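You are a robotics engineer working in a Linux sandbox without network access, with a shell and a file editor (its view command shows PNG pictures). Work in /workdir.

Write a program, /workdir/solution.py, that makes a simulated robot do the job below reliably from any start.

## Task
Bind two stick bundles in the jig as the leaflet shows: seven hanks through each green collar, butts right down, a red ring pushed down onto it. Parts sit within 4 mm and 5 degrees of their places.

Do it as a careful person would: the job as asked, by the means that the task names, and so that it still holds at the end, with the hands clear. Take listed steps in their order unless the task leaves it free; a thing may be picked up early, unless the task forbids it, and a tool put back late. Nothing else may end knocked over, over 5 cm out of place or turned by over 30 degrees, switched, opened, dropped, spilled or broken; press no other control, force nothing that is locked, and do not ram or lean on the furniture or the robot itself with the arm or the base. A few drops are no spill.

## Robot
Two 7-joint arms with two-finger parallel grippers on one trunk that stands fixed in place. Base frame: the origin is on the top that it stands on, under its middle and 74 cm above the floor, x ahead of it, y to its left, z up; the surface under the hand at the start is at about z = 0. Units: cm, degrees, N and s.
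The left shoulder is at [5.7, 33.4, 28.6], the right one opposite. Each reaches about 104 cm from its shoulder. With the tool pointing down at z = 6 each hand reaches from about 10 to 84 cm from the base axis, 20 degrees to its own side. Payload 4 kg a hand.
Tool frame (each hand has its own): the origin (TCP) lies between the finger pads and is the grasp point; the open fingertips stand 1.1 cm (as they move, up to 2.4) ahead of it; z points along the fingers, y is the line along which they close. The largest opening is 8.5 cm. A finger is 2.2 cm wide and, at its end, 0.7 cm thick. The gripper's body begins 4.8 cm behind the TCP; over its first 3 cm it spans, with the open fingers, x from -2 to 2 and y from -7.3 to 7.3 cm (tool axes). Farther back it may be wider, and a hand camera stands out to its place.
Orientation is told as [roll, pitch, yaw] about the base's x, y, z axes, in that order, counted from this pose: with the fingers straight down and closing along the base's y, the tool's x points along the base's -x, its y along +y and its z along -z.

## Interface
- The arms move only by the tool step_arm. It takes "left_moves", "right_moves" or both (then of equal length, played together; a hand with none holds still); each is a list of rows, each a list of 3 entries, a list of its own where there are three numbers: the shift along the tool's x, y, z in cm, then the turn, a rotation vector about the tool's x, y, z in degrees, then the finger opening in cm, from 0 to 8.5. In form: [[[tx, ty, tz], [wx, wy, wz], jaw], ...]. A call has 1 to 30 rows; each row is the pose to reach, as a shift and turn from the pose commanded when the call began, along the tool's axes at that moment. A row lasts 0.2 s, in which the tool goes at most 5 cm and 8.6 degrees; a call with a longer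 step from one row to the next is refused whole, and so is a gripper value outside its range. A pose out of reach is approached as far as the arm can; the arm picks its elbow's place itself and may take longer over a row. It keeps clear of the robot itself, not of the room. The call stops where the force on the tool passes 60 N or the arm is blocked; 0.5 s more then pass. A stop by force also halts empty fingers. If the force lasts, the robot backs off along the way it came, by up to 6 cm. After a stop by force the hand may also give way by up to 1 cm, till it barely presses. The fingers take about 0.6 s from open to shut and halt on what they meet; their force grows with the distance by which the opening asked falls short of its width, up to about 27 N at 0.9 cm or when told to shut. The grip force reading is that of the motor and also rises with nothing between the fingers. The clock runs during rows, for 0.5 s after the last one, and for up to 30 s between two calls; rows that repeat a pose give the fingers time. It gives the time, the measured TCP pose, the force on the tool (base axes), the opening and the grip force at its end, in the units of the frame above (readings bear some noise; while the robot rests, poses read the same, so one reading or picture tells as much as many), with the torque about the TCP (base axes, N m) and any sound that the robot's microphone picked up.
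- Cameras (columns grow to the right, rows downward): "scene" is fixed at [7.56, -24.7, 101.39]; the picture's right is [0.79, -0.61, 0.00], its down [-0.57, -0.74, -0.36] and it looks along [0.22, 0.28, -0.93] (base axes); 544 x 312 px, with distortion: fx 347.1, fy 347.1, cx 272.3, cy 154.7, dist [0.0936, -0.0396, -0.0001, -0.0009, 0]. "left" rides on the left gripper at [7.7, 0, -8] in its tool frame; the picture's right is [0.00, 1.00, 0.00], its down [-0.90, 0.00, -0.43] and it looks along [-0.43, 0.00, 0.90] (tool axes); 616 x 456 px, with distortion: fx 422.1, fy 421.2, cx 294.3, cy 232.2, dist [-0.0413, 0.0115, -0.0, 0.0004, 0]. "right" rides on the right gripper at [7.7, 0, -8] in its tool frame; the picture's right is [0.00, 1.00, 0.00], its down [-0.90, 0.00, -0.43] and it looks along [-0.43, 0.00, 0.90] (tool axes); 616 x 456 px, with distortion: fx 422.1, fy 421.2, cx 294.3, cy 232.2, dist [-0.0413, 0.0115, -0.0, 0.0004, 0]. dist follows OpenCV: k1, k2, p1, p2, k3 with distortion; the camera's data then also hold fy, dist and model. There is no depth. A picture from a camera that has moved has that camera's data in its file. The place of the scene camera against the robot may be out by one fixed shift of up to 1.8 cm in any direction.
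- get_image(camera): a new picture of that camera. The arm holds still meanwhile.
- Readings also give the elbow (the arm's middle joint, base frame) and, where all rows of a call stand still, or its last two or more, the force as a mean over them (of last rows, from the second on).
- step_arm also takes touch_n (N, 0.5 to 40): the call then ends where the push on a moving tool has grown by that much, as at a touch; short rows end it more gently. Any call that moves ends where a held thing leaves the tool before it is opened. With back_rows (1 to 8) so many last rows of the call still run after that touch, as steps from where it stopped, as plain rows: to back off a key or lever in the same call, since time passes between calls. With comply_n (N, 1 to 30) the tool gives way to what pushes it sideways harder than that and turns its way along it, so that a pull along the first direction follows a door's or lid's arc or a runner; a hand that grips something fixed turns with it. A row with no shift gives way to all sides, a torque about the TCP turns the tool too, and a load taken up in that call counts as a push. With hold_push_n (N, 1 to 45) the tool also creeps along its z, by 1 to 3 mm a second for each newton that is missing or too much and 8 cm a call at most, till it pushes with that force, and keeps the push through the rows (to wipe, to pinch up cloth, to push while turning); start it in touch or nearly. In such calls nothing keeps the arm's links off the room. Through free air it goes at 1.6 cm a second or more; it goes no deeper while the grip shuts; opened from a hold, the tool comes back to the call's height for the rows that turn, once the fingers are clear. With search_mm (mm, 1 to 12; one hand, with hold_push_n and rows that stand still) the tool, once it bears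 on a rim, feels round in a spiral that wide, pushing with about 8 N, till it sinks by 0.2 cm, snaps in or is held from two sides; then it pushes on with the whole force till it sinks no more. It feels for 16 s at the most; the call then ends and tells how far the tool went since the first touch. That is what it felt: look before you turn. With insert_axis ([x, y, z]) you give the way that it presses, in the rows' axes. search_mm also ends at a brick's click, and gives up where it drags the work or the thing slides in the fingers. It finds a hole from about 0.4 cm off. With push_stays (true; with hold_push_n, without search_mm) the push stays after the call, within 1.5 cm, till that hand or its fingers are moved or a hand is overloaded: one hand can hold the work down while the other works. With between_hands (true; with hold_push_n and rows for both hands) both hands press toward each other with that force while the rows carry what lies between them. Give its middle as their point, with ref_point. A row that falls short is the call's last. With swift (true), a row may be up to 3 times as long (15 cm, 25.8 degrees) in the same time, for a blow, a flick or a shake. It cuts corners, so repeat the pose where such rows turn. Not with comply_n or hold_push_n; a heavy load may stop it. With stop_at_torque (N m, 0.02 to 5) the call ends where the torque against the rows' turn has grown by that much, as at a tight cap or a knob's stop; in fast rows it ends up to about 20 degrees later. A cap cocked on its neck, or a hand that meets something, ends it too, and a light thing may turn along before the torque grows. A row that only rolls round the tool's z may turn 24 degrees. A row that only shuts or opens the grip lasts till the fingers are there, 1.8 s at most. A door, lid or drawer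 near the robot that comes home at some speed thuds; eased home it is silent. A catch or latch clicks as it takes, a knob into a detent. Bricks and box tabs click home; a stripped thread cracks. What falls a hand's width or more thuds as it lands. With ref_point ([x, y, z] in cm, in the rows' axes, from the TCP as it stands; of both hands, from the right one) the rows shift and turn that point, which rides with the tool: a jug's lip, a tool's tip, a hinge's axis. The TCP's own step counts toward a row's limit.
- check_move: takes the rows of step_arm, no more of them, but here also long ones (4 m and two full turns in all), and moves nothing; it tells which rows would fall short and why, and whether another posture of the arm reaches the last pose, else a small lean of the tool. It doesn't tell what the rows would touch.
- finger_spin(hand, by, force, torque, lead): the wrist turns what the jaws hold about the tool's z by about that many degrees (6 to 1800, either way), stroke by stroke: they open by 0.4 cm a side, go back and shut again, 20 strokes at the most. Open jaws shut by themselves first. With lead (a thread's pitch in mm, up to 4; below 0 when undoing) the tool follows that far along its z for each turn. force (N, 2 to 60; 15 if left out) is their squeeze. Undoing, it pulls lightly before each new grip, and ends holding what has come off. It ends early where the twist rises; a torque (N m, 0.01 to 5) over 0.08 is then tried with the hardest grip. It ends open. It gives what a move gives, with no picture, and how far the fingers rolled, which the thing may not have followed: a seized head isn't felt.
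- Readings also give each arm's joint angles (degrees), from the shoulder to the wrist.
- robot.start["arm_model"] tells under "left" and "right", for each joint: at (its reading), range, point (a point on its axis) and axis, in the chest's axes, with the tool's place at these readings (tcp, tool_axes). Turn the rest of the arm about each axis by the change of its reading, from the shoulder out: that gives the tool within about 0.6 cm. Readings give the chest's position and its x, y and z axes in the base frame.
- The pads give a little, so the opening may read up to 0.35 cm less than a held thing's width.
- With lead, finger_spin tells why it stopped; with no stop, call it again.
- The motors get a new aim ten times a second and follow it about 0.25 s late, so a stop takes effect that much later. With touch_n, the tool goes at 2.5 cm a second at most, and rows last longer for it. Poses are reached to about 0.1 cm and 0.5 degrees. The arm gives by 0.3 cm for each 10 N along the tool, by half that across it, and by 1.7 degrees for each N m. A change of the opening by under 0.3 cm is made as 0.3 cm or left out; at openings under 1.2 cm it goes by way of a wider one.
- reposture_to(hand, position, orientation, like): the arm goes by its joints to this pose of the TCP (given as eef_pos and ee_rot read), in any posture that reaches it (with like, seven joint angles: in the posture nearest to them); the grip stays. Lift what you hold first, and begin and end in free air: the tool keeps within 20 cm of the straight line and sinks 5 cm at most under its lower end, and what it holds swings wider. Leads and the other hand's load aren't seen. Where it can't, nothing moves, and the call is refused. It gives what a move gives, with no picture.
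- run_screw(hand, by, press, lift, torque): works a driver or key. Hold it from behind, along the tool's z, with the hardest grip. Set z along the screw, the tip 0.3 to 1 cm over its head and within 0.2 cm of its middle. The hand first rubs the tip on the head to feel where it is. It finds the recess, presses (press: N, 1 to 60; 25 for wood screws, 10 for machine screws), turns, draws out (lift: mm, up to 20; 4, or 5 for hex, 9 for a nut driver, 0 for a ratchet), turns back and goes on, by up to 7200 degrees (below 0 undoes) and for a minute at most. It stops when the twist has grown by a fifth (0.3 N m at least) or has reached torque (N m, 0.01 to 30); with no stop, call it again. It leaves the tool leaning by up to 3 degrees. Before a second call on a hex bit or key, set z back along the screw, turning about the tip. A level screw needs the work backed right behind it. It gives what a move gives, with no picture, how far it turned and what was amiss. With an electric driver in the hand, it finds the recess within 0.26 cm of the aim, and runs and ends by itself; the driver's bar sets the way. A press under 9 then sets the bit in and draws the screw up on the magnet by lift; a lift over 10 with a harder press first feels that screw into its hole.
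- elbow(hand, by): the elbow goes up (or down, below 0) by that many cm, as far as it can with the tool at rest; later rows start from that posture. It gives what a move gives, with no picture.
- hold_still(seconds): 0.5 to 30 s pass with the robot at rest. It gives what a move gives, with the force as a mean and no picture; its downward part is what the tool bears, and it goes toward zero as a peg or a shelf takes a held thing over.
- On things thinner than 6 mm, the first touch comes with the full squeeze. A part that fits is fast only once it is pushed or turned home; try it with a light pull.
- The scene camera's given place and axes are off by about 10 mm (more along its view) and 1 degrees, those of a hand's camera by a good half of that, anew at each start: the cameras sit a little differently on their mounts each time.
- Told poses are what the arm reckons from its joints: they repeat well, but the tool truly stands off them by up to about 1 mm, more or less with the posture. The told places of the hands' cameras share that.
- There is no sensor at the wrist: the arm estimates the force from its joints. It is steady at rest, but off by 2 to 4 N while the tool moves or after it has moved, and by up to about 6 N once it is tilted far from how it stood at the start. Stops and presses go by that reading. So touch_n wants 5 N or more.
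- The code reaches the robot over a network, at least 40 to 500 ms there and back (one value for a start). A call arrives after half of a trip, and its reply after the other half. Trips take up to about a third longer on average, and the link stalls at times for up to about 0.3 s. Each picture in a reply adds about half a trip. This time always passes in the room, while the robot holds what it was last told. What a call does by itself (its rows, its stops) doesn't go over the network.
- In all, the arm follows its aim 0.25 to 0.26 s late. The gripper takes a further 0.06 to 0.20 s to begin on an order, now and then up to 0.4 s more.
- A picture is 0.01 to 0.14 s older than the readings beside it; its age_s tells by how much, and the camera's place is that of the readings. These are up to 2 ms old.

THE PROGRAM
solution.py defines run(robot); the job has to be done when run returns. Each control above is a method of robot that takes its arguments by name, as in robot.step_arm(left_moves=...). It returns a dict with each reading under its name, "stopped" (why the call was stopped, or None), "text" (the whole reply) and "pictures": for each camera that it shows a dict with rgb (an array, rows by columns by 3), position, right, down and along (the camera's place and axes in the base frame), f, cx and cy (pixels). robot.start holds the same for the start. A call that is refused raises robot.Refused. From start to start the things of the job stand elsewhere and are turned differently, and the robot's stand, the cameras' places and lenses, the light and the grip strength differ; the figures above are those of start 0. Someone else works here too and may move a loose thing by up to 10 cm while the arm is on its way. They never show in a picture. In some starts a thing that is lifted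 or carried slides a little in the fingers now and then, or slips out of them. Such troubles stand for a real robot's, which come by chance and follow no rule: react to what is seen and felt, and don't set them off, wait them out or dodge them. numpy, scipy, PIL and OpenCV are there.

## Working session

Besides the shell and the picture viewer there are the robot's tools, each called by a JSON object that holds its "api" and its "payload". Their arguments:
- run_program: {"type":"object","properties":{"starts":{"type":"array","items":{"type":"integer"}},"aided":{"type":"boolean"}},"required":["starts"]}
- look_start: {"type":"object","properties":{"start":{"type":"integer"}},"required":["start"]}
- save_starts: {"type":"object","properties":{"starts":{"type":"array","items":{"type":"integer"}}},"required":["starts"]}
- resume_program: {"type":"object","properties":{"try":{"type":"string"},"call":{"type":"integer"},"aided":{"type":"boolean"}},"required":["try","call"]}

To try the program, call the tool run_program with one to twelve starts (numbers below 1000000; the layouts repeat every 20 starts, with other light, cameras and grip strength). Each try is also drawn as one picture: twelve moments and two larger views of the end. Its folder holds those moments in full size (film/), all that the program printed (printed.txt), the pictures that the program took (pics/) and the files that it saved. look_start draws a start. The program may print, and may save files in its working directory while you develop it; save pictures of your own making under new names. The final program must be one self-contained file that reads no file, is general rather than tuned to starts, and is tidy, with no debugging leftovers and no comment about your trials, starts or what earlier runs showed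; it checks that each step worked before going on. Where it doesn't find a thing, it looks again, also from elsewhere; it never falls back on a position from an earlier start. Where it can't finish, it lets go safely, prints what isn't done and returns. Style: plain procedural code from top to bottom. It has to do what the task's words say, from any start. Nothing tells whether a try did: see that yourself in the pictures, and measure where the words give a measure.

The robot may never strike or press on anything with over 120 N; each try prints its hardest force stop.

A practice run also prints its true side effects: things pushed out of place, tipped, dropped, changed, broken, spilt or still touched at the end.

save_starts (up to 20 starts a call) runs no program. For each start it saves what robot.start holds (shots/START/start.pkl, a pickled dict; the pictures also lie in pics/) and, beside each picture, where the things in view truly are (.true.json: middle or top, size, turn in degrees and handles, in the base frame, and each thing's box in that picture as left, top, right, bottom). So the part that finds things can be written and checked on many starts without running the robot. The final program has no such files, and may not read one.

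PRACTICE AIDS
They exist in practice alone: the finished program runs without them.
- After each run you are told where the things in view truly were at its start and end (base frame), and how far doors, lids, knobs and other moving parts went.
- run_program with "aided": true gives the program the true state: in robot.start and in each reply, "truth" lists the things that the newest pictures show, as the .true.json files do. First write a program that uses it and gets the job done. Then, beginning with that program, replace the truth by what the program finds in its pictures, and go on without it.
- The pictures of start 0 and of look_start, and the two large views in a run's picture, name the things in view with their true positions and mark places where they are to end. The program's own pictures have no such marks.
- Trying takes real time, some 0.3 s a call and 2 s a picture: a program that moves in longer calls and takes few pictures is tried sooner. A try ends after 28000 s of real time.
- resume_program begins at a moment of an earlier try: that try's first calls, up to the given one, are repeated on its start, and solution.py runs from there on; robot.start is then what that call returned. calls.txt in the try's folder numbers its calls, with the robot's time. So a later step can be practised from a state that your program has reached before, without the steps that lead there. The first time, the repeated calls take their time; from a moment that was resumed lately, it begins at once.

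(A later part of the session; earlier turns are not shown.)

{"api": "run_program", "payload": {"starts": [200,201,202,203,204,205,206,207,208,209]}}

```text
start 200: the program ran to its end; ended at 928 s after 442 calls; force stops 0; side effects: none; picture: runs/043_start200/film.png
truly, at the start (base frame, cm): palm stick hank middle [37.6, 24.5, 13.3], turned -90.0 degrees; palm stick hank middle [37.6, 19.5, 13.3], turned -90.0 degrees; palm stick hank middle [37.6, 14.5, 13.3], turned -90.0 degrees; palm stick hank middle [37.6, 9.5, 13.3], turned -90.0 degrees; palm stick hank middle [32.6, 22.0, 13.3], turned -90.0 degrees; palm stick hank middle [32.6, 17.0, 13.3], turned -90.0 degrees; palm stick hank middle [32.6, 12.0, 13.3], turned -90.0 degrees; green raffia collar middle [12.1, -1.6, 1.4], turned 6.0 degrees; red raffia ring middle [22.7, 25.0, 0.8], turned -13.0 degrees; palm stick hank middle [37.6, -27.5, 13.3], turned -90.0 degrees; palm stick hank middle [37.6, -32.5, 13.3], turned -90.0 degrees; palm stick hank middle [37.6, -37.5, 13.3], turned -90.0 degrees; palm stick hank middle [37.6, -42.5, 13.3], turned -90.0 degrees; palm stick hank middle [32.6, -30.0, 13.3], turned -90.0 degrees; palm stick hank middle [32.6, -35.0, 13.3], turned -90.0 degrees; palm stick hank middle [32.6, -40.0, 13.3], turned -90.0 degrees
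truly, at the end (base frame, cm): palm stick hank middle [28.2, -1.3, 13.7], turned -90.0 degrees; palm stick hank middle [29.5, -0.6, 13.7], turned -90.0 degrees; palm stick hank middle [30.7, -1.2, 13.7], turned -90.0 degrees; palm stick hank middle [29.5, -1.9, 13.7], turned -90.0 degrees; palm stick hank middle [28.3, -2.7, 13.7], turned -90.0 degrees; palm stick hank middle [29.5, -3.3, 13.7], turned -90.0 degrees; palm stick hank middle [30.6, -2.7, 13.7], turned -90.0 degrees; green raffia collar middle [29.5, -2.0, 4.8], turned -38.0 degrees; red raffia ring middle [29.5, -2.0, 7.0], turned -72.0 degrees; palm stick hank middle [29.5, -16.0, 13.7], turned -90.0 degrees; palm stick hank middle [30.7, -16.7, 13.7], turned -90.0 degrees; palm stick hank middle [29.5, -17.4, 13.7], turned -90.0 degrees; palm stick hank middle [28.2, -16.7, 13.7], turned -90.0 degrees; palm stick hank middle [30.8, -15.3, 13.7], turned -90.0 degrees; palm stick hank middle [29.5, -14.6, 13.7], turned -90.0 degrees; palm stick hank middle [28.2, -15.3, 13.7], turned -90.0 degrees
Both bundles are bound.

start 201: the program ran to its end; ended at 1039 s after 552 calls; force stops 0; side effects: none; picture: runs/043_start201/film.png
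truly, at the start (base frame, cm): palm stick hank middle [42.6, 34.5, 13.3], turned -90.0 degrees; palm stick hank middle [42.6, 29.5, 13.3], turned -90.0 degrees; palm stick hank middle [42.6, 24.5, 13.3], turned -90.0 degrees; palm stick hank middle [42.6, 19.5, 13.3], turned -90.0 degrees; palm stick hank middle [37.6, 32.0, 13.3], turned -90.0 degrees; palm stick hank middle [37.6, 27.0, 13.3], turned -90.0 degrees; palm stick hank middle [37.6, 22.0, 13.3], turned -90.0 degrees; green raffia collar middle [20.1, 14.8, 1.4], turned 90.0 degrees; red raffia ring middle [22.8, 25.9, 0.8], turned -108.0 degrees; palm stick hank middle [42.6, -17.5, 13.3], turned -90.0 degrees; palm stick hank middle [42.6, -22.5, 13.3], turned -90.0 degrees; palm stick hank middle [42.6, -27.5, 13.3], turned -90.0 degrees; palm stick hank middle [42.6, -32.5, 13.3], turned -90.0 degrees; palm stick hank middle [37.6, -20.0, 13.3], turned -90.0 degrees; palm stick hank middle [37.6, -25.0, 13.3], turned -90.0 degrees; palm stick hank middle [37.6, -30.0, 13.3], turned -90.0 degrees
truly, at the end (base frame, cm): palm stick hank middle [33.3, 7.4, 13.7], turned -90.0 degrees; palm stick hank middle [34.4, 6.6, 13.7], turned -90.0 degrees; palm stick hank middle [35.6, 8.7, 13.7], turned -89.0 degrees; palm stick hank middle [34.5, 8.0, 13.7], turned -90.0 degrees; palm stick hank middle [34.5, 9.4, 13.7], turned -89.0 degrees; palm stick hank middle [33.3, 8.6, 13.7], turned -60.0 degrees; palm stick hank middle [35.7, 7.3, 13.7], turned -90.0 degrees; green raffia collar middle [34.5, 8.0, 4.8], turned 90.0 degrees; red raffia ring middle [34.5, 7.9, 7.0], turned 160.0 degrees; palm stick hank middle [34.5, -6.0, 13.7], turned -90.0 degrees; palm stick hank middle [35.8, -6.7, 13.7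], turned -90.0 degrees; palm stick hank middle [34.5, -7.4, 13.7], turned -90.0 degrees; palm stick hank middle [33.2, -6.6, 13.7], turned -90.0 degrees; palm stick hank middle [35.7, -5.3, 13.7], turned -90.0 degrees; palm stick hank middle [34.5, -4.6, 13.7], turned -90.0 degrees; palm stick hank middle [33.3, -5.3, 13.7], turned -90.0 degrees
Both bundles are bound.

start 202: the program ran to its end; ended at 927 s after 436 calls; force stops 0; side effects: none; picture: runs/043_start202/film.png
truly, at the start (base frame, cm): palm stick hank middle [42.6, 34.5, 13.3], turned -90.0 degrees; palm stick hank middle [42.6, 29.5, 13.3], turned -90.0 degrees; palm stick hank middle [42.6, 24.5, 13.3], turned -90.0 degrees; palm stick hank middle [42.6, 19.5, 13.3], turned -90.0 degrees; palm stick hank middle [37.6, 32.0, 13.3], turned -90.0 degrees; palm stick hank middle [37.6, 27.0, 13.3], turned -90.0 degrees; palm stick hank middle [37.6, 22.0, 13.3], turned -90.0 degrees; green raffia collar middle [19.1, 17.2, 1.4], turned -4.0 degrees; red raffia ring middle [17.0, 32.1, 0.8], turned 118.0 degrees; palm stick hank middle [42.6, -17.5, 13.3], turned -90.0 degrees; palm stick hank middle [42.6, -22.5, 13.3], turned -90.0 degrees; palm stick hank middle [42.6, -27.5, 13.3], turned -90.0 degrees; palm stick hank middle [42.6, -32.5, 13.3], turned -90.0 degrees; palm stick hank middle [37.6, -20.0, 13.3], turned -90.0 degrees; palm stick hank middle [37.6, -25.0, 13.3], turned -90.0 degrees; palm stick hank middle [37.6, -30.0, 13.3], turned -90.0 degrees
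truly, at the end (base frame, cm): palm stick hank middle [33.3, 8.7, 13.7], turned -90.0 degrees; palm stick hank middle [34.4, 9.4, 13.7], turned -90.0 degrees; palm stick hank middle [35.7, 8.7, 13.7], turned -90.0 degrees; palm stick hank middle [34.5, 8.0, 13.7], turned -90.0 degrees; palm stick hank middle [33.3, 7.2, 13.7], turned -90.0 degrees; palm stick hank middle [35.8, 7.4, 13.7], turned -90.0 degrees; green raffia collar middle [34.5, 8.0, 4.8], turned -1.0 degrees; red raffia ring middle [34.5, 8.0, 7.0], turned 162.0 degrees; palm stick hank middle [34.5, -6.0, 13.7], turned -90.0 degrees; palm stick hank middle [35.8, -6.7, 13.7], turned -90.0 degrees; palm stick hank middle [34.5, -7.4, 13.7], turned -90.0 degrees; palm stick hank middle [33.2, -6.7, 13.7], turned -90.0 degrees; palm stick hank middle [35.8, -5.3, 13.7], turned -90.0 degrees; palm stick hank middle [34.5, -4.6, 13.7], turned -90.0 degrees; palm stick hank middle [33.3, -5.3, 13.7], turned -90.0 degrees; green raffia collar middle [34.5, -6.0, 4.8], turned 44.0 degrees
Both bundles are bound.

start 203: the program ran to its end; ended at 872 s after 455 calls; force stops 0; side effects: none; picture: runs/043_start203/film.png
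truly, at the start (base frame, cm): palm stick hank middle [42.6, 34.5, 13.3], turned -90.0 degrees; palm stick hank middle [42.6, 29.5, 13.3], turned -90.0 degrees; palm stick hank middle [42.6, 24.5, 13.3], turned -90.0 degrees; palm stick hank middle [42.6, 19.5, 13.3], turned -90.0 degrees; palm stick hank middle [37.6, 32.0, 13.3], turned -90.0 degrees; palm stick hank middle [37.6, 27.0, 13.3], turned -90.0 degrees; palm stick hank middle [37.6, 22.0, 13.3], turned -90.0 degrees; green raffia collar middle [21.2, -0.3, 1.4], turned -89.0 degrees; red raffia ring middle [12.2, 15.9, 0.8], turned 55.0 degrees; palm stick hank middle [42.6, -17.5, 13.3], turned -90.0 degrees; palm stick hank middle [42.6, -22.5, 13.3], turned -90.0 degrees; palm stick hank middle [42.6, -27.5, 13.3], turned -90.0 degrees; palm stick hank middle [42.6, -32.5, 13.3], turned -90.0 degrees; palm stick hank middle [37.6, -20.0, 13.3], turned -90.0 degrees; palm stick hank middle [37.6, -25.0, 13.3], turned -90.0 degrees; palm stick hank middle [37.6, -30.0, 13.3], turned -90.0 degrees
truly, at the end (base frame, cm): palm stick hank middle [33.2, 8.6, 13.7], turned -91.0 degrees; palm stick hank middle [34.5, 9.4, 13.7], turned -90.0 degrees; palm stick hank middle [35.5, 8.7, 13.7], turned -90.0 degrees; palm stick hank middle [34.5, 8.0, 13.7], turned -90.0 degrees; palm stick hank middle [33.3, 7.3, 13.7], turned -91.0 degrees; palm stick hank middle [34.4, 6.6, 13.7], turned -90.0 degrees; palm stick hank middle [35.7, 7.3, 13.7], turned -90.0 degrees; green raffia collar middle [34.5, 8.0, 4.8], turned -89.0 degrees; red raffia ring middle [34.5, 8.0, 7.0], turned -152.0 degrees; palm stick hank middle [34.5, -6.0, 13.7], turned -90.0 degrees; palm stick hank middle [35.7, -6.7,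 13.7], turned -89.0 degrees; palm stick hank middle [34.5, -7.3, 13.7], turned -90.0 degrees; palm stick hank middle [33.2, -6.6, 13.7], turned -90.0 degrees; palm stick hank middle [35.6, -5.3, 13.7], turned -91.0 degrees; palm stick hank middle [34.5, -4.6, 13.7], turned -90.0 degrees; palm stick hank middle [33.3, -5.4, 13.7], turned -90.0 degrees
Both bundles are bound.

start 204: the program ran to its end; ended at 901 s after 444 calls; force stops 0; side effects: none; picture: runs/043_start204/film.png
truly, at the start (base frame, cm): palm stick hank middle [42.6, 29.5, 13.3], turned -90.0 degrees; palm stick hank middle [42.6, 24.5, 13.3], turned -90.0 degrees; palm stick hank middle [42.6, 19.5, 13.3], turned -90.0 degrees; palm stick hank middle [42.6, 14.5, 13.3], turned -90.0 degrees; palm stick hank middle [37.6, 27.0, 13.3], turned -90.0 degrees; palm stick hank middle [37.6, 22.0, 13.3], turned -90.0 degrees; palm stick hank middle [37.6, 17.0, 13.3], turned -90.0 degrees; green raffia collar middle [11.6, 4.2, 1.4], turned 63.0 degrees; red raffia ring middle [29.2, 21.1, 0.8], turned -65.0 degrees; palm stick hank middle [42.6, -22.5, 13.3], turned -90.0 degrees; palm stick hank middle [42.6, -27.5, 13.3], turned -90.0 degrees; palm stick hank middle [42.6, -32.5, 13.3], turned -90.0 degrees; palm stick hank middle [42.6, -37.5, 13.3], turned -90.0 degrees; palm stick hank middle [37.6, -25.0, 13.3], turned -90.0 degrees; palm stick hank middle [37.6, -30.0, 13.3], turned -90.0 degrees; palm stick hank middle [37.6, -35.0, 13.3], turned -90.0 degrees
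truly, at the end (base frame, cm): palm stick hank middle [33.5, 3.7, 13.7], turned -90.0 degrees; palm stick hank middle [34.5, 4.4, 13.7], turned -91.0 degrees; palm stick hank middle [35.7, 3.7, 13.7], turned -90.0 degrees; palm stick hank middle [34.5, 3.0, 13.7], turned -91.0 degrees; palm stick hank middle [33.3, 2.4, 13.7], turned -90.0 degrees; palm stick hank middle [34.5, 1.6, 13.7], turned -93.0 degrees; palm stick hank middle [35.5, 2.4, 13.7], turned -89.0 degrees; green raffia collar middle [34.5, 3.0, 4.8], turned -31.0 degrees; red raffia ring middle [34.5, 3.0, 7.0], turned -141.0 degrees; palm stick hank middle [34.5, -11.0, 13.7], turned -90.0 degrees; palm stick hank middle [35.6, -11.6, 13.7], turned -90.0 degrees; palm stick hank middle [34.5, -12.4, 13.7], turned -91.0 degrees; palm stick hank middle [33.3, -11.6, 13.7], turned -90.0 degrees; palm stick hank middle [35.7, -10.3, 13.7], turned -90.0 degrees; palm stick hank middle [34.5, -9.6, 13.7], turned -90.0 degrees; palm stick hank middle [33.3, -10.3, 13.7], turned -90.0 degrees
Both bundles are bound.

start 205: the program ran to its end; ended at 916 s after 441 calls; force stops 0; side effects: none; picture: runs/043_start205/film.png
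truly, at the start (base frame, cm): palm stick hank middle [37.6, 34.5, 13.3], turned -90.0 degrees; palm stick hank middle [37.6, 29.5, 13.3], turned -90.0 degrees; palm stick hank middle [37.6, 24.5, 13.3], turned -90.0 degrees; palm stick hank middle [37.6, 19.5, 13.3], turned -90.0 degrees; palm stick hank middle [32.6, 32.0, 13.3], turned -90.0 degrees; palm stick hank middle [32.6, 27.0, 13.3], turned -90.0 degrees; palm stick hank middle [32.6, 22.0, 13.3], turned -90.0 degrees; green raffia collar middle [17.8, 16.8, 1.4], turned -32.0 degrees; red raffia ring middle [18.1, 27.1, 0.8], turned -165.0 degrees; palm stick hank middle [37.6, -17.5, 13.3], turned -90.0 degrees; palm stick hank middle [37.6, -22.5, 13.3], turned -90.0 degrees; palm stick hank middle [37.6, -27.5, 13.3], turned -90.0 degrees; palm stick hank middle [37.6, -32.5, 13.3], turned -90.0 degrees; palm stick hank middle [32.6, -20.0, 13.3], turned -90.0 degrees; palm stick hank middle [32.6, -25.0, 13.3], turned -90.0 degrees; palm stick hank middle [32.6, -30.0, 13.3], turned -90.0 degrees
truly, at the end (base frame, cm): palm stick hank middle [28.3, 8.7, 13.7], turned -90.0 degrees; palm stick hank middle [29.5, 9.4, 13.7], turned -89.0 degrees; palm stick hank middle [30.7, 8.6, 13.7], turned -90.0 degrees; palm stick hank middle [29.5, 8.0, 13.7], turned -90.0 degrees; palm stick hank middle [28.4, 7.3, 13.7], turned -90.0 degrees; palm stick hank middle [29.5, 6.6, 13.7], turned -90.0 degrees; palm stick hank middle [30.7, 7.3, 13.7], turned -90.0 degrees; green raffia collar middle [29.5, 8.0, 4.8], turned -31.0 degrees; red raffia ring middle [29.5, 8.0, 7.0], turned -14.0 degrees; palm stick hank middle [29.5, -6.0, 13.7], turned -90.0 degrees; palm stick hank middle [30.5, -6.7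, 13.7], turned -92.0 degrees; palm stick hank middle [29.5, -7.4, 13.7], turned -90.0 degrees; palm stick hank middle [28.2, -6.7, 13.7], turned -90.0 degrees; palm stick hank middle [30.6, -5.2, 13.7], turned -90.0 degrees; palm stick hank middle [29.5, -4.6, 13.7], turned -90.0 degrees; palm stick hank middle [28.4, -5.3, 13.7], turned -90.0 degrees
Both bundles are bound.

start 206: the program ran to its end; ended at 974 s after 536 calls; force stops 0; side effects: none; picture: runs/043_start206/film.png
truly, at the start (base frame, cm): palm stick hank middle [32.6, 34.5, 13.3], turned -90.0 degrees; palm stick hank middle [32.6, 29.5, 13.3], turned -90.0 degrees; palm stick hank middle [32.6, 24.5, 13.3], turned -90.0 degrees; palm stick hank middle [32.6, 19.5, 13.3], turned -90.0 degrees; palm stick hank middle [27.6, 32.0, 13.3], turned -90.0 degrees; palm stick hank middle [27.6, 27.0, 13.3], turned -90.0 degrees; palm stick hank middle [27.6, 22.0, 13.3], turned -90.0 degrees; green raffia collar middle [17.4, 18.7, 1.4], turned 165.0 degrees; red raffia ring middle [6.2, 17.5, 0.8], turned -172.0 degrees; palm stick hank middle [32.6, -17.5, 13.3], turned -90.0 degrees; palm stick hank middle [32.6, -22.5, 13.3], turned -90.0 degrees; palm stick hank middle [32.6, -27.5, 13.3], turned -90.0 degrees; palm stick hank middle [32.6, -32.5, 13.3], turned -90.0 degrees; palm stick hank middle [27.6, -20.0, 13.3], turned -90.0 degrees; palm stick hank middle [27.6, -25.0, 13.3], turned -90.0 degrees; palm stick hank middle [27.6, -30.0, 13.3], turned -90.0 degrees
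truly, at the end (base frame, cm): palm stick hank middle [23.4, 8.6, 13.7], turned -91.0 degrees; palm stick hank middle [24.4, 9.4, 13.7], turned -90.0 degrees; palm stick hank middle [25.8, 8.7, 13.7], turned -90.0 degrees; palm stick hank middle [24.5, 7.9, 13.7], turned -90.0 degrees; palm stick hank middle [23.3, 7.3, 13.7], turned -89.0 degrees; palm stick hank middle [24.5, 6.6, 13.7], turned -89.0 degrees; palm stick hank middle [25.8, 7.3, 13.7], turned -90.0 degrees; green raffia collar middle [24.5, 8.0, 4.8], turned 164.0 degrees; red raffia ring middle [24.5, 8.0, 7.0], turned -89.0 degrees; palm stick hank middle [24.4, -5.9, 13.7], turned -91.0 degrees; palm stick hank middle [25.5, -6.5, 13.7], turned -81.0 degrees; palm stick hank middle [24.5, -8.2, 13.7], turned -89.0 degrees; palm stick hank middle [23.3, -6.4, 13.7], turned -91.0 degrees; palm stick hank middle [25.7, -5.3, 13.7], turned -99.0 degrees; palm stick hank middle [24.5, -4.7, 13.7], turned -89.0 degrees; palm stick hank middle [23.4, -5.2, 13.7], turned -93.0 degrees
Stopped: the ring is no longer where it was.
Not done on the left: 0 collar, 0 hanks, 0 ring.
Not done on the right: 0 collar, 0 hanks, 1 ring.

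start 207: the program ran to its end; ended at 820 s after 443 calls; force stops 0; side effects: none; picture: runs/043_start207/film.png
truly, at the start (base frame, cm): palm stick hank middle [42.6, 24.5, 13.3], turned -90.0 degrees; palm stick hank middle [42.6, 19.5, 13.3], turned -90.0 degrees; palm stick hank middle [42.6, 14.5, 13.3], turned -90.0 degrees; palm stick hank middle [42.6, 9.5, 13.3], turned -90.0 degrees; palm stick hank middle [37.6, 22.0, 13.3], turned -90.0 degrees; palm stick hank middle [37.6, 17.0, 13.3], turned -90.0 degrees; palm stick hank middle [37.6, 12.0, 13.3], turned -90.0 degrees; green raffia collar middle [20.5, -1.5, 1.4], turned -37.0 degrees; red raffia ring middle [21.9, 22.2, 0.8], turned 3.0 degrees; palm stick hank middle [42.6, -27.5, 13.3], turned -90.0 degrees; palm stick hank middle [42.6, -32.5, 13.3], turned -90.0 degrees; palm stick hank middle [42.6, -37.5, 13.3], turned -90.0 degrees; palm stick hank middle [42.6, -42.5, 13.3], turned -90.0 degrees; palm stick hank middle [37.6, -30.0, 13.3], turned -90.0 degrees; palm stick hank middle [37.6, -35.0, 13.3], turned -90.0 degrees; palm stick hank middle [37.6, -40.0, 13.3], turned -90.0 degrees
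truly, at the end (base frame, cm): palm stick hank middle [33.2, -1.3, 13.7], turned -90.0 degrees; palm stick hank middle [34.5, -0.6, 13.7], turned -90.0 degrees; palm stick hank middle [35.7, -1.2, 13.7], turned -89.0 degrees; palm stick hank middle [34.5, -2.0, 13.7], turned -90.0 degrees; palm stick hank middle [33.3, -2.8, 13.7], turned -90.0 degrees; palm stick hank middle [34.5, -3.4, 13.7], turned -90.0 degrees; palm stick hank middle [35.8, -2.7, 13.7], turned -90.0 degrees; green raffia collar middle [34.5, -2.0, 4.8], turned -30.0 degrees; red raffia ring middle [34.5, -2.0, 7.0], turned -29.0 degrees; palm stick hank middle [34.5, -16.0, 13.7], turned -90.0 degrees; palm stick hank middle [35.8, -16.6, 13.7], turned -90.0 degrees; palm stick hank middle [34.5, -17.5, 13.7], turned -90.0 degrees; palm stick hank middle [33.4, -16.7, 13.7], turned -90.0 degrees; palm stick hank middle [35.8, -15.3, 13.7], turned -90.0 degrees; palm stick hank middle [34.5, -14.7, 13.7], turned -90.0 degrees; palm stick hank middle [33.2, -15.3, 13.7], turned -90.0 degrees
Both bundles are bound.

start 208: the program ran to its end; ended at 882 s after 445 calls; force stops 0; side effects: none; picture: runs/043_start208/film.png
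truly, at the start (base frame, cm): palm stick hank middle [42.6, 24.5, 13.3], turned -90.0 degrees; palm stick hank middle [42.6, 19.5, 13.3], turned -90.0 degrees; palm stick hank middle [42.6, 14.5, 13.3], turned -90.0 degrees; palm stick hank middle [42.6, 9.5, 13.3], turned -90.0 degrees; palm stick hank middle [37.6, 22.0, 13.3], turned -90.0 degrees; palm stick hank middle [37.6, 17.0, 13.3], turned -90.0 degrees; palm stick hank middle [37.6, 12.0, 13.3], turned -90.0 degrees; green raffia collar middle [18.3, -6.0, 1.4], turned -144.0 degrees; red raffia ring middle [28.1, 18.2, 0.8], turned -38.0 degrees; palm stick hank middle [42.6, -27.5, 13.3], turned -90.0 degrees; palm stick hank middle [42.6, -32.5, 13.3], turned -90.0 degrees; palm stick hank middle [42.6, -37.5, 13.3], turned -90.0 degrees; palm stick hank middle [42.6, -42.5, 13.3], turned -90.0 degrees; palm stick hank middle [37.6, -30.0, 13.3], turned -90.0 degrees; palm stick hank middle [37.6, -35.0, 13.3], turned -90.0 degrees; palm stick hank middle [37.6, -40.0, 13.3], turned -90.0 degrees
truly, at the end (base frame, cm): palm stick hank middle [33.4, -1.4, 13.7], turned -92.0 degrees; palm stick hank middle [34.5, -0.6, 13.7], turned -89.0 degrees; palm stick hank middle [35.7, -1.3, 13.7], turned -92.0 degrees; palm stick hank middle [34.5, -2.0, 13.7], turned -90.0 degrees; palm stick hank middle [33.4, -2.6, 13.7], turned -89.0 degrees; palm stick hank middle [35.8, -2.7, 13.7], turned -90.0 degrees; green raffia collar middle [34.5, -2.0, 4.8], turned -145.0 degrees; red raffia ring middle [34.5, -2.0, 7.0], turned -119.0 degrees; palm stick hank middle [34.5, -16.0, 13.7], turned -90.0 degrees; palm stick hank middle [35.7, -16.6, 13.7], turned -90.0 degrees; palm stick hank middle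 [33.3, -16.7, 13.7], turned -90.0 degrees; palm stick hank middle [35.6, -15.4, 13.7], turned -90.0 degrees; palm stick hank middle [34.5, -14.6, 13.7], turned -90.0 degrees; palm stick hank middle [33.4, -15.3, 13.7], turned -90.0 degrees; green raffia collar middle [34.5, -15.9, 4.8], turned -1.0 degrees; red raffia ring middle [34.5, -16.1, 7.0], turned 62.0 degrees
Both bundles are bound.

start 209: the program ran to its end; ended at 938 s after 434 calls; force stops 0; side effects: none; picture: runs/043_start209/film.png
truly, at the start (base frame, cm): palm stick hank middle [42.6, 44.5, 13.3], turned -90.0 degrees; palm stick hank middle [42.6, 39.5, 13.3], turned -90.0 degrees; palm stick hank middle [42.6, 34.5, 13.3], turned -90.0 degrees; palm stick hank middle [42.6, 29.5, 13.3], turned -90.0 degrees; palm stick hank middle [37.6, 42.0, 13.3], turned -90.0 degrees; palm stick hank middle [37.6, 37.0, 13.3], turned -90.0 degrees; palm stick hank middle [37.6, 32.0, 13.3], turned -90.0 degrees; green raffia collar middle [20.7, 14.5, 1.4], turned 12.0 degrees; red raffia ring middle [26.3, 38.0, 0.8], turned 51.0 degrees; palm stick hank middle [42.6, -7.5, 13.3], turned -90.0 degrees; palm stick hank middle [42.6, -12.5, 13.3], turned -90.0 degrees; palm stick hank middle [42.6, -17.5, 13.3], turned -90.0 degrees; palm stick hank middle [42.6, -22.5, 13.3], turned -90.0 degrees; palm stick hank middle [37.6, -10.0, 13.3], turned -90.0 degrees; palm stick hank middle [37.6, -15.0, 13.3], turned -90.0 degrees; palm stick hank middle [37.6, -20.0, 13.3], turned -90.0 degrees
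truly, at the end (base frame, cm): palm stick hank middle [33.3, 18.7, 13.7], turned -90.0 degrees; palm stick hank middle [34.5, 19.3, 13.7], turned -90.0 degrees; palm stick hank middle [35.8, 18.7, 13.7], turned -91.0 degrees; palm stick hank middle [34.5, 18.0, 13.7], turned -91.0 degrees; palm stick hank middle [33.2, 17.3, 13.7], turned -90.0 degrees; palm stick hank middle [34.5, 16.6, 13.7], turned -91.0 degrees; palm stick hank middle [35.7, 17.3, 13.7], turned -91.0 degrees; green raffia collar middle [34.5, 18.0, 4.8], turned 13.0 degrees; red raffia ring middle [34.5, 18.0, 7.0], turned -9.0 degrees; palm stick hank middle [34.5, 4.0, 13.7], turned -90.0 degrees; palm stick hank middle [35.7, 3.3, 13.7], turned -91.0 degrees; palm stick hank middle [34.5, 2.6, 13.7], turned -90.0 degrees; palm stick hank middle [33.3, 3.3, 13.7], turned -90.0 degrees; palm stick hank middle [35.7, 4.7, 13.7], turned -90.0 degrees; palm stick hank middle [34.5, 5.4, 13.7], turned -90.0 degrees; palm stick hank middle [33.3, 4.7, 13.7], turned -91.0 degrees
Both bundles are bound.
```

```bash
cd /workdir; md5sum solution.py scratch/final_v1.py; ls runs | tail -15; ls runs/043_start206; cat runs/043_start206/printed.txt | tail -20; wc -l src/*.py
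```

```text
94ef0cc999279592968a679316fa9cb7  solution.py
94ef0cc999279592968a679316fa9cb7  scratch/final_v1.py
041_start178
041_start179
041_start186
041_start198
042_start198
043_start200
043_start201
043_start202
043_start203
043_start204
043_start205
043_start206
043_start207
043_start208
043_start209
calls.txt
film
film.png
pics
printed.txt
solution.py
Stopped: the ring is no longer where it was.
Not done on the left: 0 collar, 0 hanks, 0 ring.
Not done on the right: 0 collar, 0 hanks, 1 ring.
   49 src/a_head.py
  365 src/b_vision.py
  127 src/ba_stray.py
  289 src/c_motion.py
  717 src/d_job.py
   62 src/z_dev.py
 1609 total
```

View /workdir/runs/043_start206/film.png

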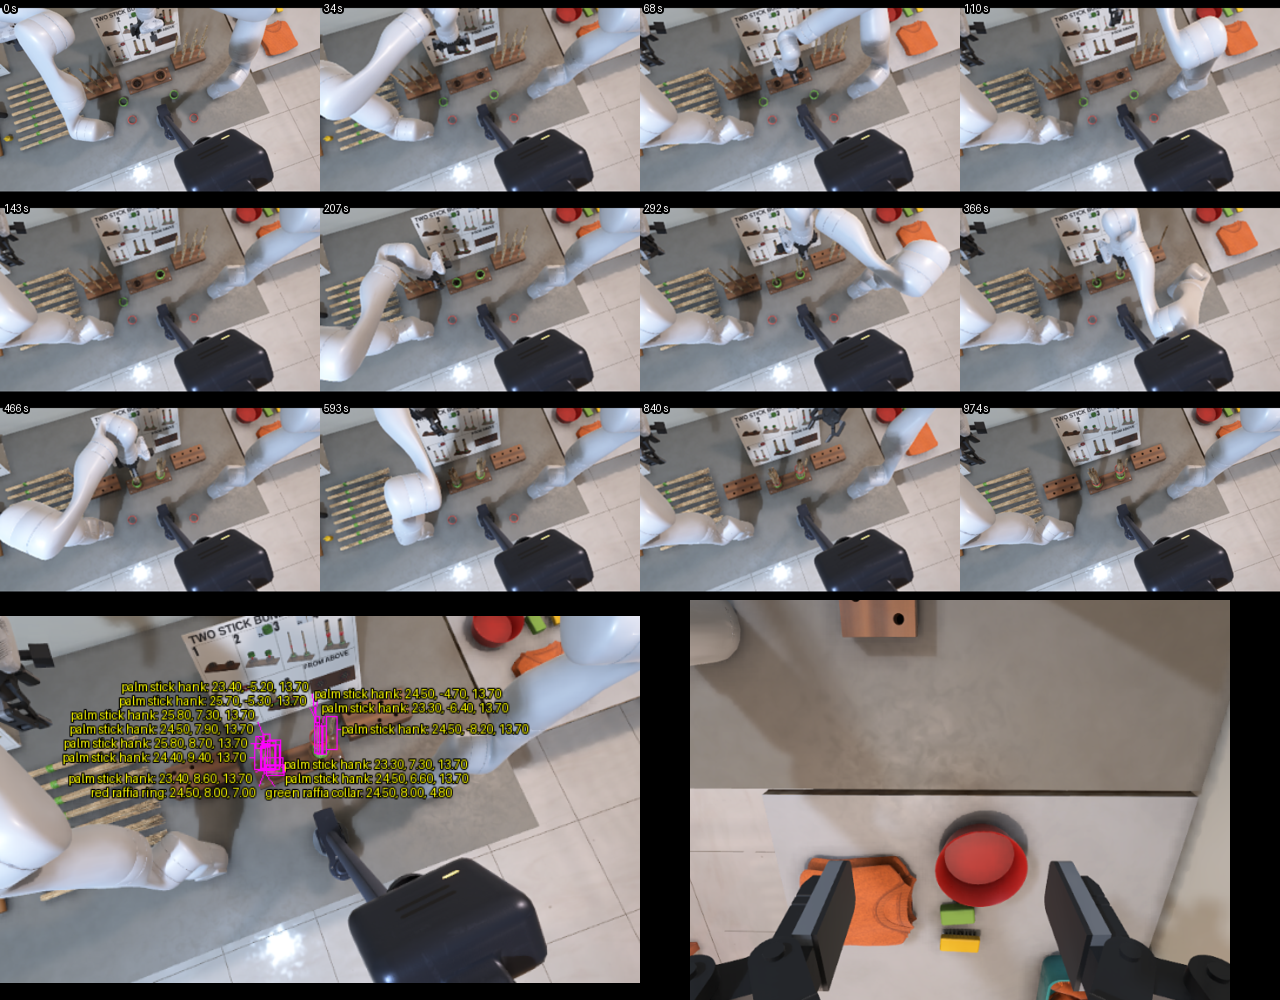

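```bash
cd /workdir; cat src/a_head.py; cat src/c_motion.py
```

```text
"""Bind two stick bundles in the jig: collars, centre hanks, outer hanks, rings.

Lengths are in cm and angles in degrees. A hand's pose is (x, y, z, yaw, pitch, roll), a place on the
table is (x, y, yaw). Collars and rings are "bands". Each hand serves the socket and the rack on its
own side, and helps the other with a part that has fallen.
"""
from contextlib import suppress
from itertools import combinations, product
from types import SimpleNamespace

import cv2
import numpy as np
from scipy.ndimage import gaussian_filter1d, map_coordinates, maximum_filter
from scipy.optimize import least_squares, minimize
from scipy.spatial import KDTree
from scipy.spatial.transform import Rotation

# The robot.
SIDE = {'left': 1, 'right': -1}
OTHER = {'left': 'right', 'right': 'left'}
CAMERA = np.array([7.7, 0, -8])
CAMERA_TILT = 25.7
UPPER_ARM, FOREARM, WRIST = 42.0, 31.4, 31.0
TRAVEL_Z, TABLE_EDGE_X = 34.0, -9.0
UP = np.array([0, 0, 1.0])

# The jig, the racks and the parts.
SOCKET_Y, RIM_Z, LEDGE_Z, FLOOR_Z, CELL_PITCH = 7.0, 4.15, 3.4, 1.2, 1.37
RACK_OFFSET, RACK_Z, HOLE_FLOOR_Z = (5.0, 26.0), 4.0, 0.8
HOLES = [(2.5, -7.5), (-2.5, -5), (2.5, -2.5), (-2.5, 0), (2.5, 2.5), (-2.5, 5), (2.5, 7.5)]
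BAND_R, BORE_R, BAND_BEVEL = 2.35, 2.07, 0.3
HEIGHT = {'collar': 2.8, 'ring': 1.6}
HANK_LENGTH, HANK_R, TIES = 25.0, 0.6, (7.8, 15.33)
COLLAR_TOP_Z = LEDGE_Z + HEIGHT['collar']
BUNDLE_TOP_Z = FLOOR_Z + HANK_LENGTH

bot = SimpleNamespace()


class Mishap(Exception):
    """A step went wrong and has to be begun again."""


class Slip(Mishap):
    """The part has left the fingers."""


class NoWay(Mishap):
    """A part can't be found or reached as things stand."""


# ---------------------------------------------------------------- moving

def posed(point, yaw, pitch=0.0, roll=0.0):
    return np.array([*point, yaw, pitch, roll], float)


def pointing(point, yaw, direction):
    """The pose with the fingers along a direction."""
    x, y, z = direction @ turned(yaw)
    return posed(point, yaw, np.degrees(np.arctan2(-x, -z)), np.degrees(np.arcsin(y)))


def tool_axes(pose):
    return Rotation.from_euler('xyz', pose[..., [5, 4, 3]], degrees=True).as_matrix() * [-1, 1, -1]


def measured(hand):
    """The tool's point and axes as the arm reads them."""
    turn = Rotation.from_euler('xyz', bot.now[hand + '_ee_rot'], degrees=True)
    return np.array(bot.now[hand + '_eef_pos']), turn.as_matrix() * [-1, 1, -1]


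def take_bearings(hand):
    """Makes the pose that the arm reads the one that moves begin from."""
    roll, pitch, yaw = bot.now[hand + '_ee_rot']
    bot.sent[hand] = measured(hand)
    bot.aim[hand] = posed(bot.sent[hand][0], yaw, pitch, roll)


def width(hand):
    return bot.now[hand + '_gripper_width']


def between(poses, step, turn):
    """Poses along the straight lines through the given ones, without the first."""
    rows = [max(np.linalg.norm(change[:3]) / step, abs(change[3:]).sum() / turn) for change in np.diff(poses, axis=0)]
    return np.concatenate([np.linspace(a, b, int(count) + 2)[1:] for a, b, count in zip(poses, poses[1:], rows)])


def rows_for(hand, way):
    point, axes = bot.sent[hand]
    return {hand + '_moves': [[((pose[:3] - point) @ axes).tolist(),
                               Rotation.from_matrix(axes.T @ tool_axes(pose)).as_rotvec(degrees=True).tolist(),
                               bot.jaw[hand]] for pose in way]}


def astray(hand, pose):
    """How far the tool is off a pose, in units of what is normal."""
    point, axes = measured(hand)
    return np.maximum(np.linalg.norm(point - pose[..., :3], axis=-1) / 0.3,
                      np.linalg.norm(axes - tool_axes(pose), axis=(-1, -2)) / 0.025)


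def order(control, **arguments):
    try:
        return getattr(bot.robot, control)(**arguments)
    except bot.robot.Refused as refusal:
        raise Mishap(f'{control} was refused: {refusal}') from refusal


def play(hand, way, **until):
    """One call of the arm along the way. Keeps track of the commanded pose; tells whether it got there."""
    bot.now = order('step_arm', **rows_for(hand, way), **until)
    reached = way[-1]
    short = 'out of reach' in bot.now['text'] and astray(hand, reached) > 1
    if bot.now['stopped'] or short:
        line = between([bot.aim[hand], *way], 0.05, 0.2)
        reached = line[astray(hand, line).argmin()]
    bot.aim[hand], bot.sent[hand] = reached, measured(hand) if short else (reached[:3], tool_axes(reached))
    if bot.held[hand] and width(hand) < 0.5 * bot.held[hand]:
        bot.held[hand] = 0
        raise Slip('the part slipped out of the fingers')
    if short:
        raise Mishap('the arm could not reach its pose')
    return not bot.now['stopped']


def move(hand, *poses, step=4.0, touch=None):
    """Goes through the poses; short ones keep the angles before them. With touch (N), False tells of one."""
    full = [bot.aim[hand]]
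    for pose in poses:
        full.append(np.array([*pose, *full[-1][len(pose):]], float))
    way = between(full, step, 8)
    for first in range(0, len(way), 30):
        if not play(hand, way[first:first + 30], **({'touch_n': touch} if touch else {})):
            if touch:
                return False
            raise Mishap(bot.now['stopped'])
    if not touch and astray(hand, way[-1]) > 1:
        note('ASTRAY', hand, astray(hand, way[-1]))
        bot.sent[hand] = measured(hand)
        play(hand, way[-1:])
    return True


def shifted(pose, shift):
    return pose + posed(shift, 0)


def lifted(pose, z):
    return shifted(pose, UP * max(0, z - pose[2]))


def jaws(hand, opening):
    """Sets the opening and returns the width reached."""
    bot.jaw[hand], bot.held[hand] = float(opening), 0
    play(hand, [bot.aim[hand]])
    return width(hand)


def grasp(hand, least, most):
    """Shuts the fingers on a part whose width has to lie between least and most."""
    opening = bot.jaw[hand]
    if not least < jaws(hand, 0) < most:
        jaws(hand, opening)
        raise Mishap('the fingers did not close on the part')
    bot.held[hand], bot.origin[hand] = width(hand), bot.aim[hand]


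def in_tool(hand, point):
    origin, axes = measured(hand)
    return (point - origin) @ axes


def in_base(hand, point):
    origin, axes = measured(hand)
    return origin + axes @ point


def steered(hand, point, target):
    """The pose that brings a point of the tool to the target, at the present angles."""
    return shifted(bot.aim[hand], target - in_base(hand, point))


def look(hand):
    return prepare(order('get_image', camera=hand)['pictures'][hand], hand)


def view(target, height, yaw, pitch):
    """The pose in which the camera looks at a spot of the table from a height."""
    axes = tool_axes(posed((0, 0, 0), yaw, pitch))
    along = axes @ [-np.sin(np.radians(CAMERA_TILT)), 0, np.cos(np.radians(CAMERA_TILT))]
    return posed([*target[:2], 0] + along * height / along[2] - axes @ CAMERA, yaw, pitch)


def park(hand):
    """Raises the hand, takes it aside and sets the arm in its elbow-up posture."""
    home = posed((38, 42 * SIDE[hand], 44), 90 * SIDE[hand])
    for pose in (lifted(bot.aim[hand], 37), home):
        with suppress(Mishap):
            move(hand, pose)
        with suppress(Mishap):
            bot.now = order('reposture_to', hand=hand, position=home[:3].tolist(), orientation=[0, 0, home[3]],
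                            like=[-16, 3, 0, 80, 0, 98, 106])
            if not bot.now['stopped']:
                bot.aim[hand], bot.sent[hand] = home, (home[:3], tool_axes(home))
                return
            take_bearings(hand)
    if astray(hand, home) > 5:
        raise Mishap('the arm could not be taken aside')


def reachable(hand, way):
    reply = order('check_move', **rows_for(hand, between([bot.aim[hand], *way], 40, 100)))
    if 'every row is in reach' not in reply['text']:
        note('CHECK', hand, way[-1], reply['text'][:300])
    return 'every row is in reach' in reply['text']


def take_turn(hand):
    """Clears the work area for a hand."""
    if bot.working == OTHER[hand]:
        park(OTHER[hand])
    bot.working = hand


# ---------------------------------------------------------------- keeping clear of things

def rod(a, b, radius):
    """A rod as a row of balls (x, y, z, radius)."""
    points = np.linspace(a, b, int(np.linalg.norm(np.subtract(a, b)) / radius) + 2)
    return np.column_stack([points, np.full(len(points), radius)])


def hand_shape(opening):
    """The hand with its camera and its wrist as balls, in the tool's axes."""
    pad, tip = opening / 2, 2.4 - opening / 9
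    half = np.array([(0.5, pad + 0.4, tip - 0.6, 0.7), (-0.5, pad + 0.4, tip - 0.6, 0.7),
                     (0, pad + 0.9, tip - 2.2, 1.2), (0, 2.4 + 0.37 * opening, -2.8, 2.0),
                     (0, 4.4 + opening / 9, -6.7, 2.2), (5.8, 2.6, -15.5, 2.6)])
    return np.concatenate([half, half * [1, -1, 1, 1], rod((0, 0, -12), (0, 0, -27), 3.9),
                           [(0, 0, -8, 3.0), (-4, 0, -10.2, 2.6), (7.9, 0, -10, 2.2), (0, 0, -WRIST, 5.5)]])


ROBOT = np.concatenate([rod((0, 0, 0), (0, 0, 3), 5.8), rod((4.5, 0, 10), (-8, 0, 10), 3.5),
                        rod((1, 0, 10), (-13, 0, 66), 2.6)] + [rod((6, y, 0), (6, y, 29), 5.5) for y in (-33, 33)])


def standing_hanks():
    """The hanks in the racks and in the sockets, as balls."""
    things = [np.zeros((0, 4))]
    for side in SIDE:
        things += [np.linspace([*hole(side, i) + 3 * UP, 0.8], [*hole(side, i) + [0.8, 0, 24.5], 1.5], 30)
                   for i in bot.holes[side]]
        things += [np.linspace([*cell(side, bot.jig[side], bearing) + 5 * UP, 0.8],
                               [*cell(side, bot.jig[side], bearing) + 26 * UP, 1.1], 30) for bearing in bot.cells[side]]
    return np.concatenate(things)


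def obstacles(hand, spot, bare):
    """What the hand has to keep clear of when it works at a spot; low things don't count for a bare way round it."""
    jig = bot.jig[hand]
    things = [rod(at(jig, x, -12, 0), at(jig, x, 12, 0), 1.3) for x in (-3, 3)]
    for side in SIDE:
        things += [[(*socket(side, 1.5, jig), 3.4), (*socket(side, 4, jig), 2.7)]]
        things += [rod(at(bot.rack[side], x, -7.5, 1.6), at(bot.rack[side], x, 7.5, 1.6), 2.5) for x in (-2.3, 2.3)]
    things += [[(*centre - 0.5 * UP, 2.6)] for bands in bot.bands.values() for centre, _ in bands]
    things = np.concatenate(things)
    matter = (np.linalg.norm(things[:, :2] - spot[:2], axis=1) >= bare) & (things[:, 2] + things[:, 3] > spot[2] + 0.8)
    y = 33 * SIDE[OTHER[hand]]
    return np.concatenate([things[matter], standing_hanks(), ROBOT, rod((6, y, 29), (8, y, 70), 5.5)])


def before_leaflet(hand, points):
    """How far points lie before the nearest place in which the leaflet may lean behind the jig."""
    ahead = (points - [*bot.jig[hand][:2], 0]) @ turned(bot.jig[hand][2])
    return 0.87 * (10.5 - ahead[..., 0]) + 0.5 * ahead[..., 2]


def margins(hand, poses, shape, things, room):
    """How far, at the worst of the poses, the arm keeps from things, from the leaflet and from its joints' ends.

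    The leaflet is known to stand farther back by room.
    """
    axes, shoulder = tool_axes(poses), np.array([6, 33 * SIDE[hand], 28.6])
    wrist = poses[:, :3] - WRIST * axes[:, :, 2]
    span = np.linalg.norm(wrist - shoulder, axis=1, keepdims=True)
    out = (wrist - shoulder) / span
    normal = np.cross(UP, out) / np.linalg.norm(out[:, :2], axis=1, keepdims=True)
    cosine = np.clip((UPPER_ARM ** 2 + span ** 2 - FOREARM ** 2) / (2 * UPPER_ARM * span), -1, 1)
    elbow = shoulder + UPPER_ARM * (cosine * out + np.sqrt(1 - cosine ** 2) * np.cross(out, normal))
    hinge = np.cross(wrist - elbow, axes[:, :, 2])

    def angle(a, b):
        return np.degrees(np.arctan2(np.linalg.norm(np.cross(a, b), axis=1), (a * b).sum(1)))

    bend = angle(wrist - elbow, axes[:, :, 2])
    joints = [span - 25, 70.5 - span, (bend - 10) / 4, (118 - bend) / 4, (130 - angle(hinge, normal)) / 4,
              np.maximum(165 - angle(hinge, -axes[:, :, 1]), 0) / 4]
    balls = np.concatenate([poses[:, None, :3] + shape[:, :3] @ axes.transpose(0, 2, 1),
                            np.linspace(wrist, elbow, 6, axis=1)[:, 1:]], 1).reshape(-1, 3)
    radii = np.tile(np.r_[shape[:, 3], [5.0] * 5], len(poses))
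    distance, nearest = KDTree(things[:, :3]).query(balls, 10)
    leaflet = np.maximum(before_leaflet(hand, balls) + room, balls[:, 2] - 28)
    return np.array([((distance - things[nearest, 3]).min(1) - radii).min(), (leaflet - radii).min(),
                     *map(np.min, joints)])


def routes(hand, goal):
    """Ways to a pose: up to a low or a high level, across directly or by the front of the jig, and down."""
    front = posed(at(bot.jig[hand], -5, SIDE[hand] * SOCKET_Y, 0), 90 * SIDE[hand], goal[4])
    return [[lifted(bot.aim[hand], z), *[lifted(pose, z) for pose in via], lifted(goal, z), goal]
            for z, via in ((13, []), (TRAVEL_Z, []), (TRAVEL_Z, [front]))]


def options(hand, ways, spot, bare, opening, dislike=0.0):
    """The clear ones among a hand's ways to work at a spot, as (cost, hand, way)."""
    things, shape, clear = obstacles(hand, spot, bare), hand_shape(opening), []
    room = max(0, bare - 0.8 - before_leaflet(hand, spot))
    for way in ways:
        gaps = margins(hand, between([bot.aim[hand], *way], 3, 12), shape, things, room)
        yaw, pitch, roll = way[-1][3:]
        plainness = np.hypot(pitch, roll) / 30 + abs(yaw - 90 * SIDE[hand]) / 100 + len(way) / 4
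        plainness += way[0][2] / 8 if bot.held[hand] else 0
        failures = sum(np.linalg.norm((way[-1] - pose) * [1, 1, 1, 0.05, 0.1, 0.1]) < 2 for pose in bot.failed)
        if gaps.min() > -0.3:
            clear.append(((np.maximum(2.5 - gaps, 0) ** 2).sum() + plainness + 3 * failures + dislike, hand, way))
    return clear


def best_way(choices):
    """The hand and the way of the cheapest option that is in the arm's reach."""
    for _, hand, way in sorted(choices, key=lambda choice: choice[0])[:15]:
        note('way', hand, len(choices), len(way), way[0][2], way[-1], _)
        if reachable(hand, way):
            return hand, way
    raise NoWay('there is no clear way to the part')
```

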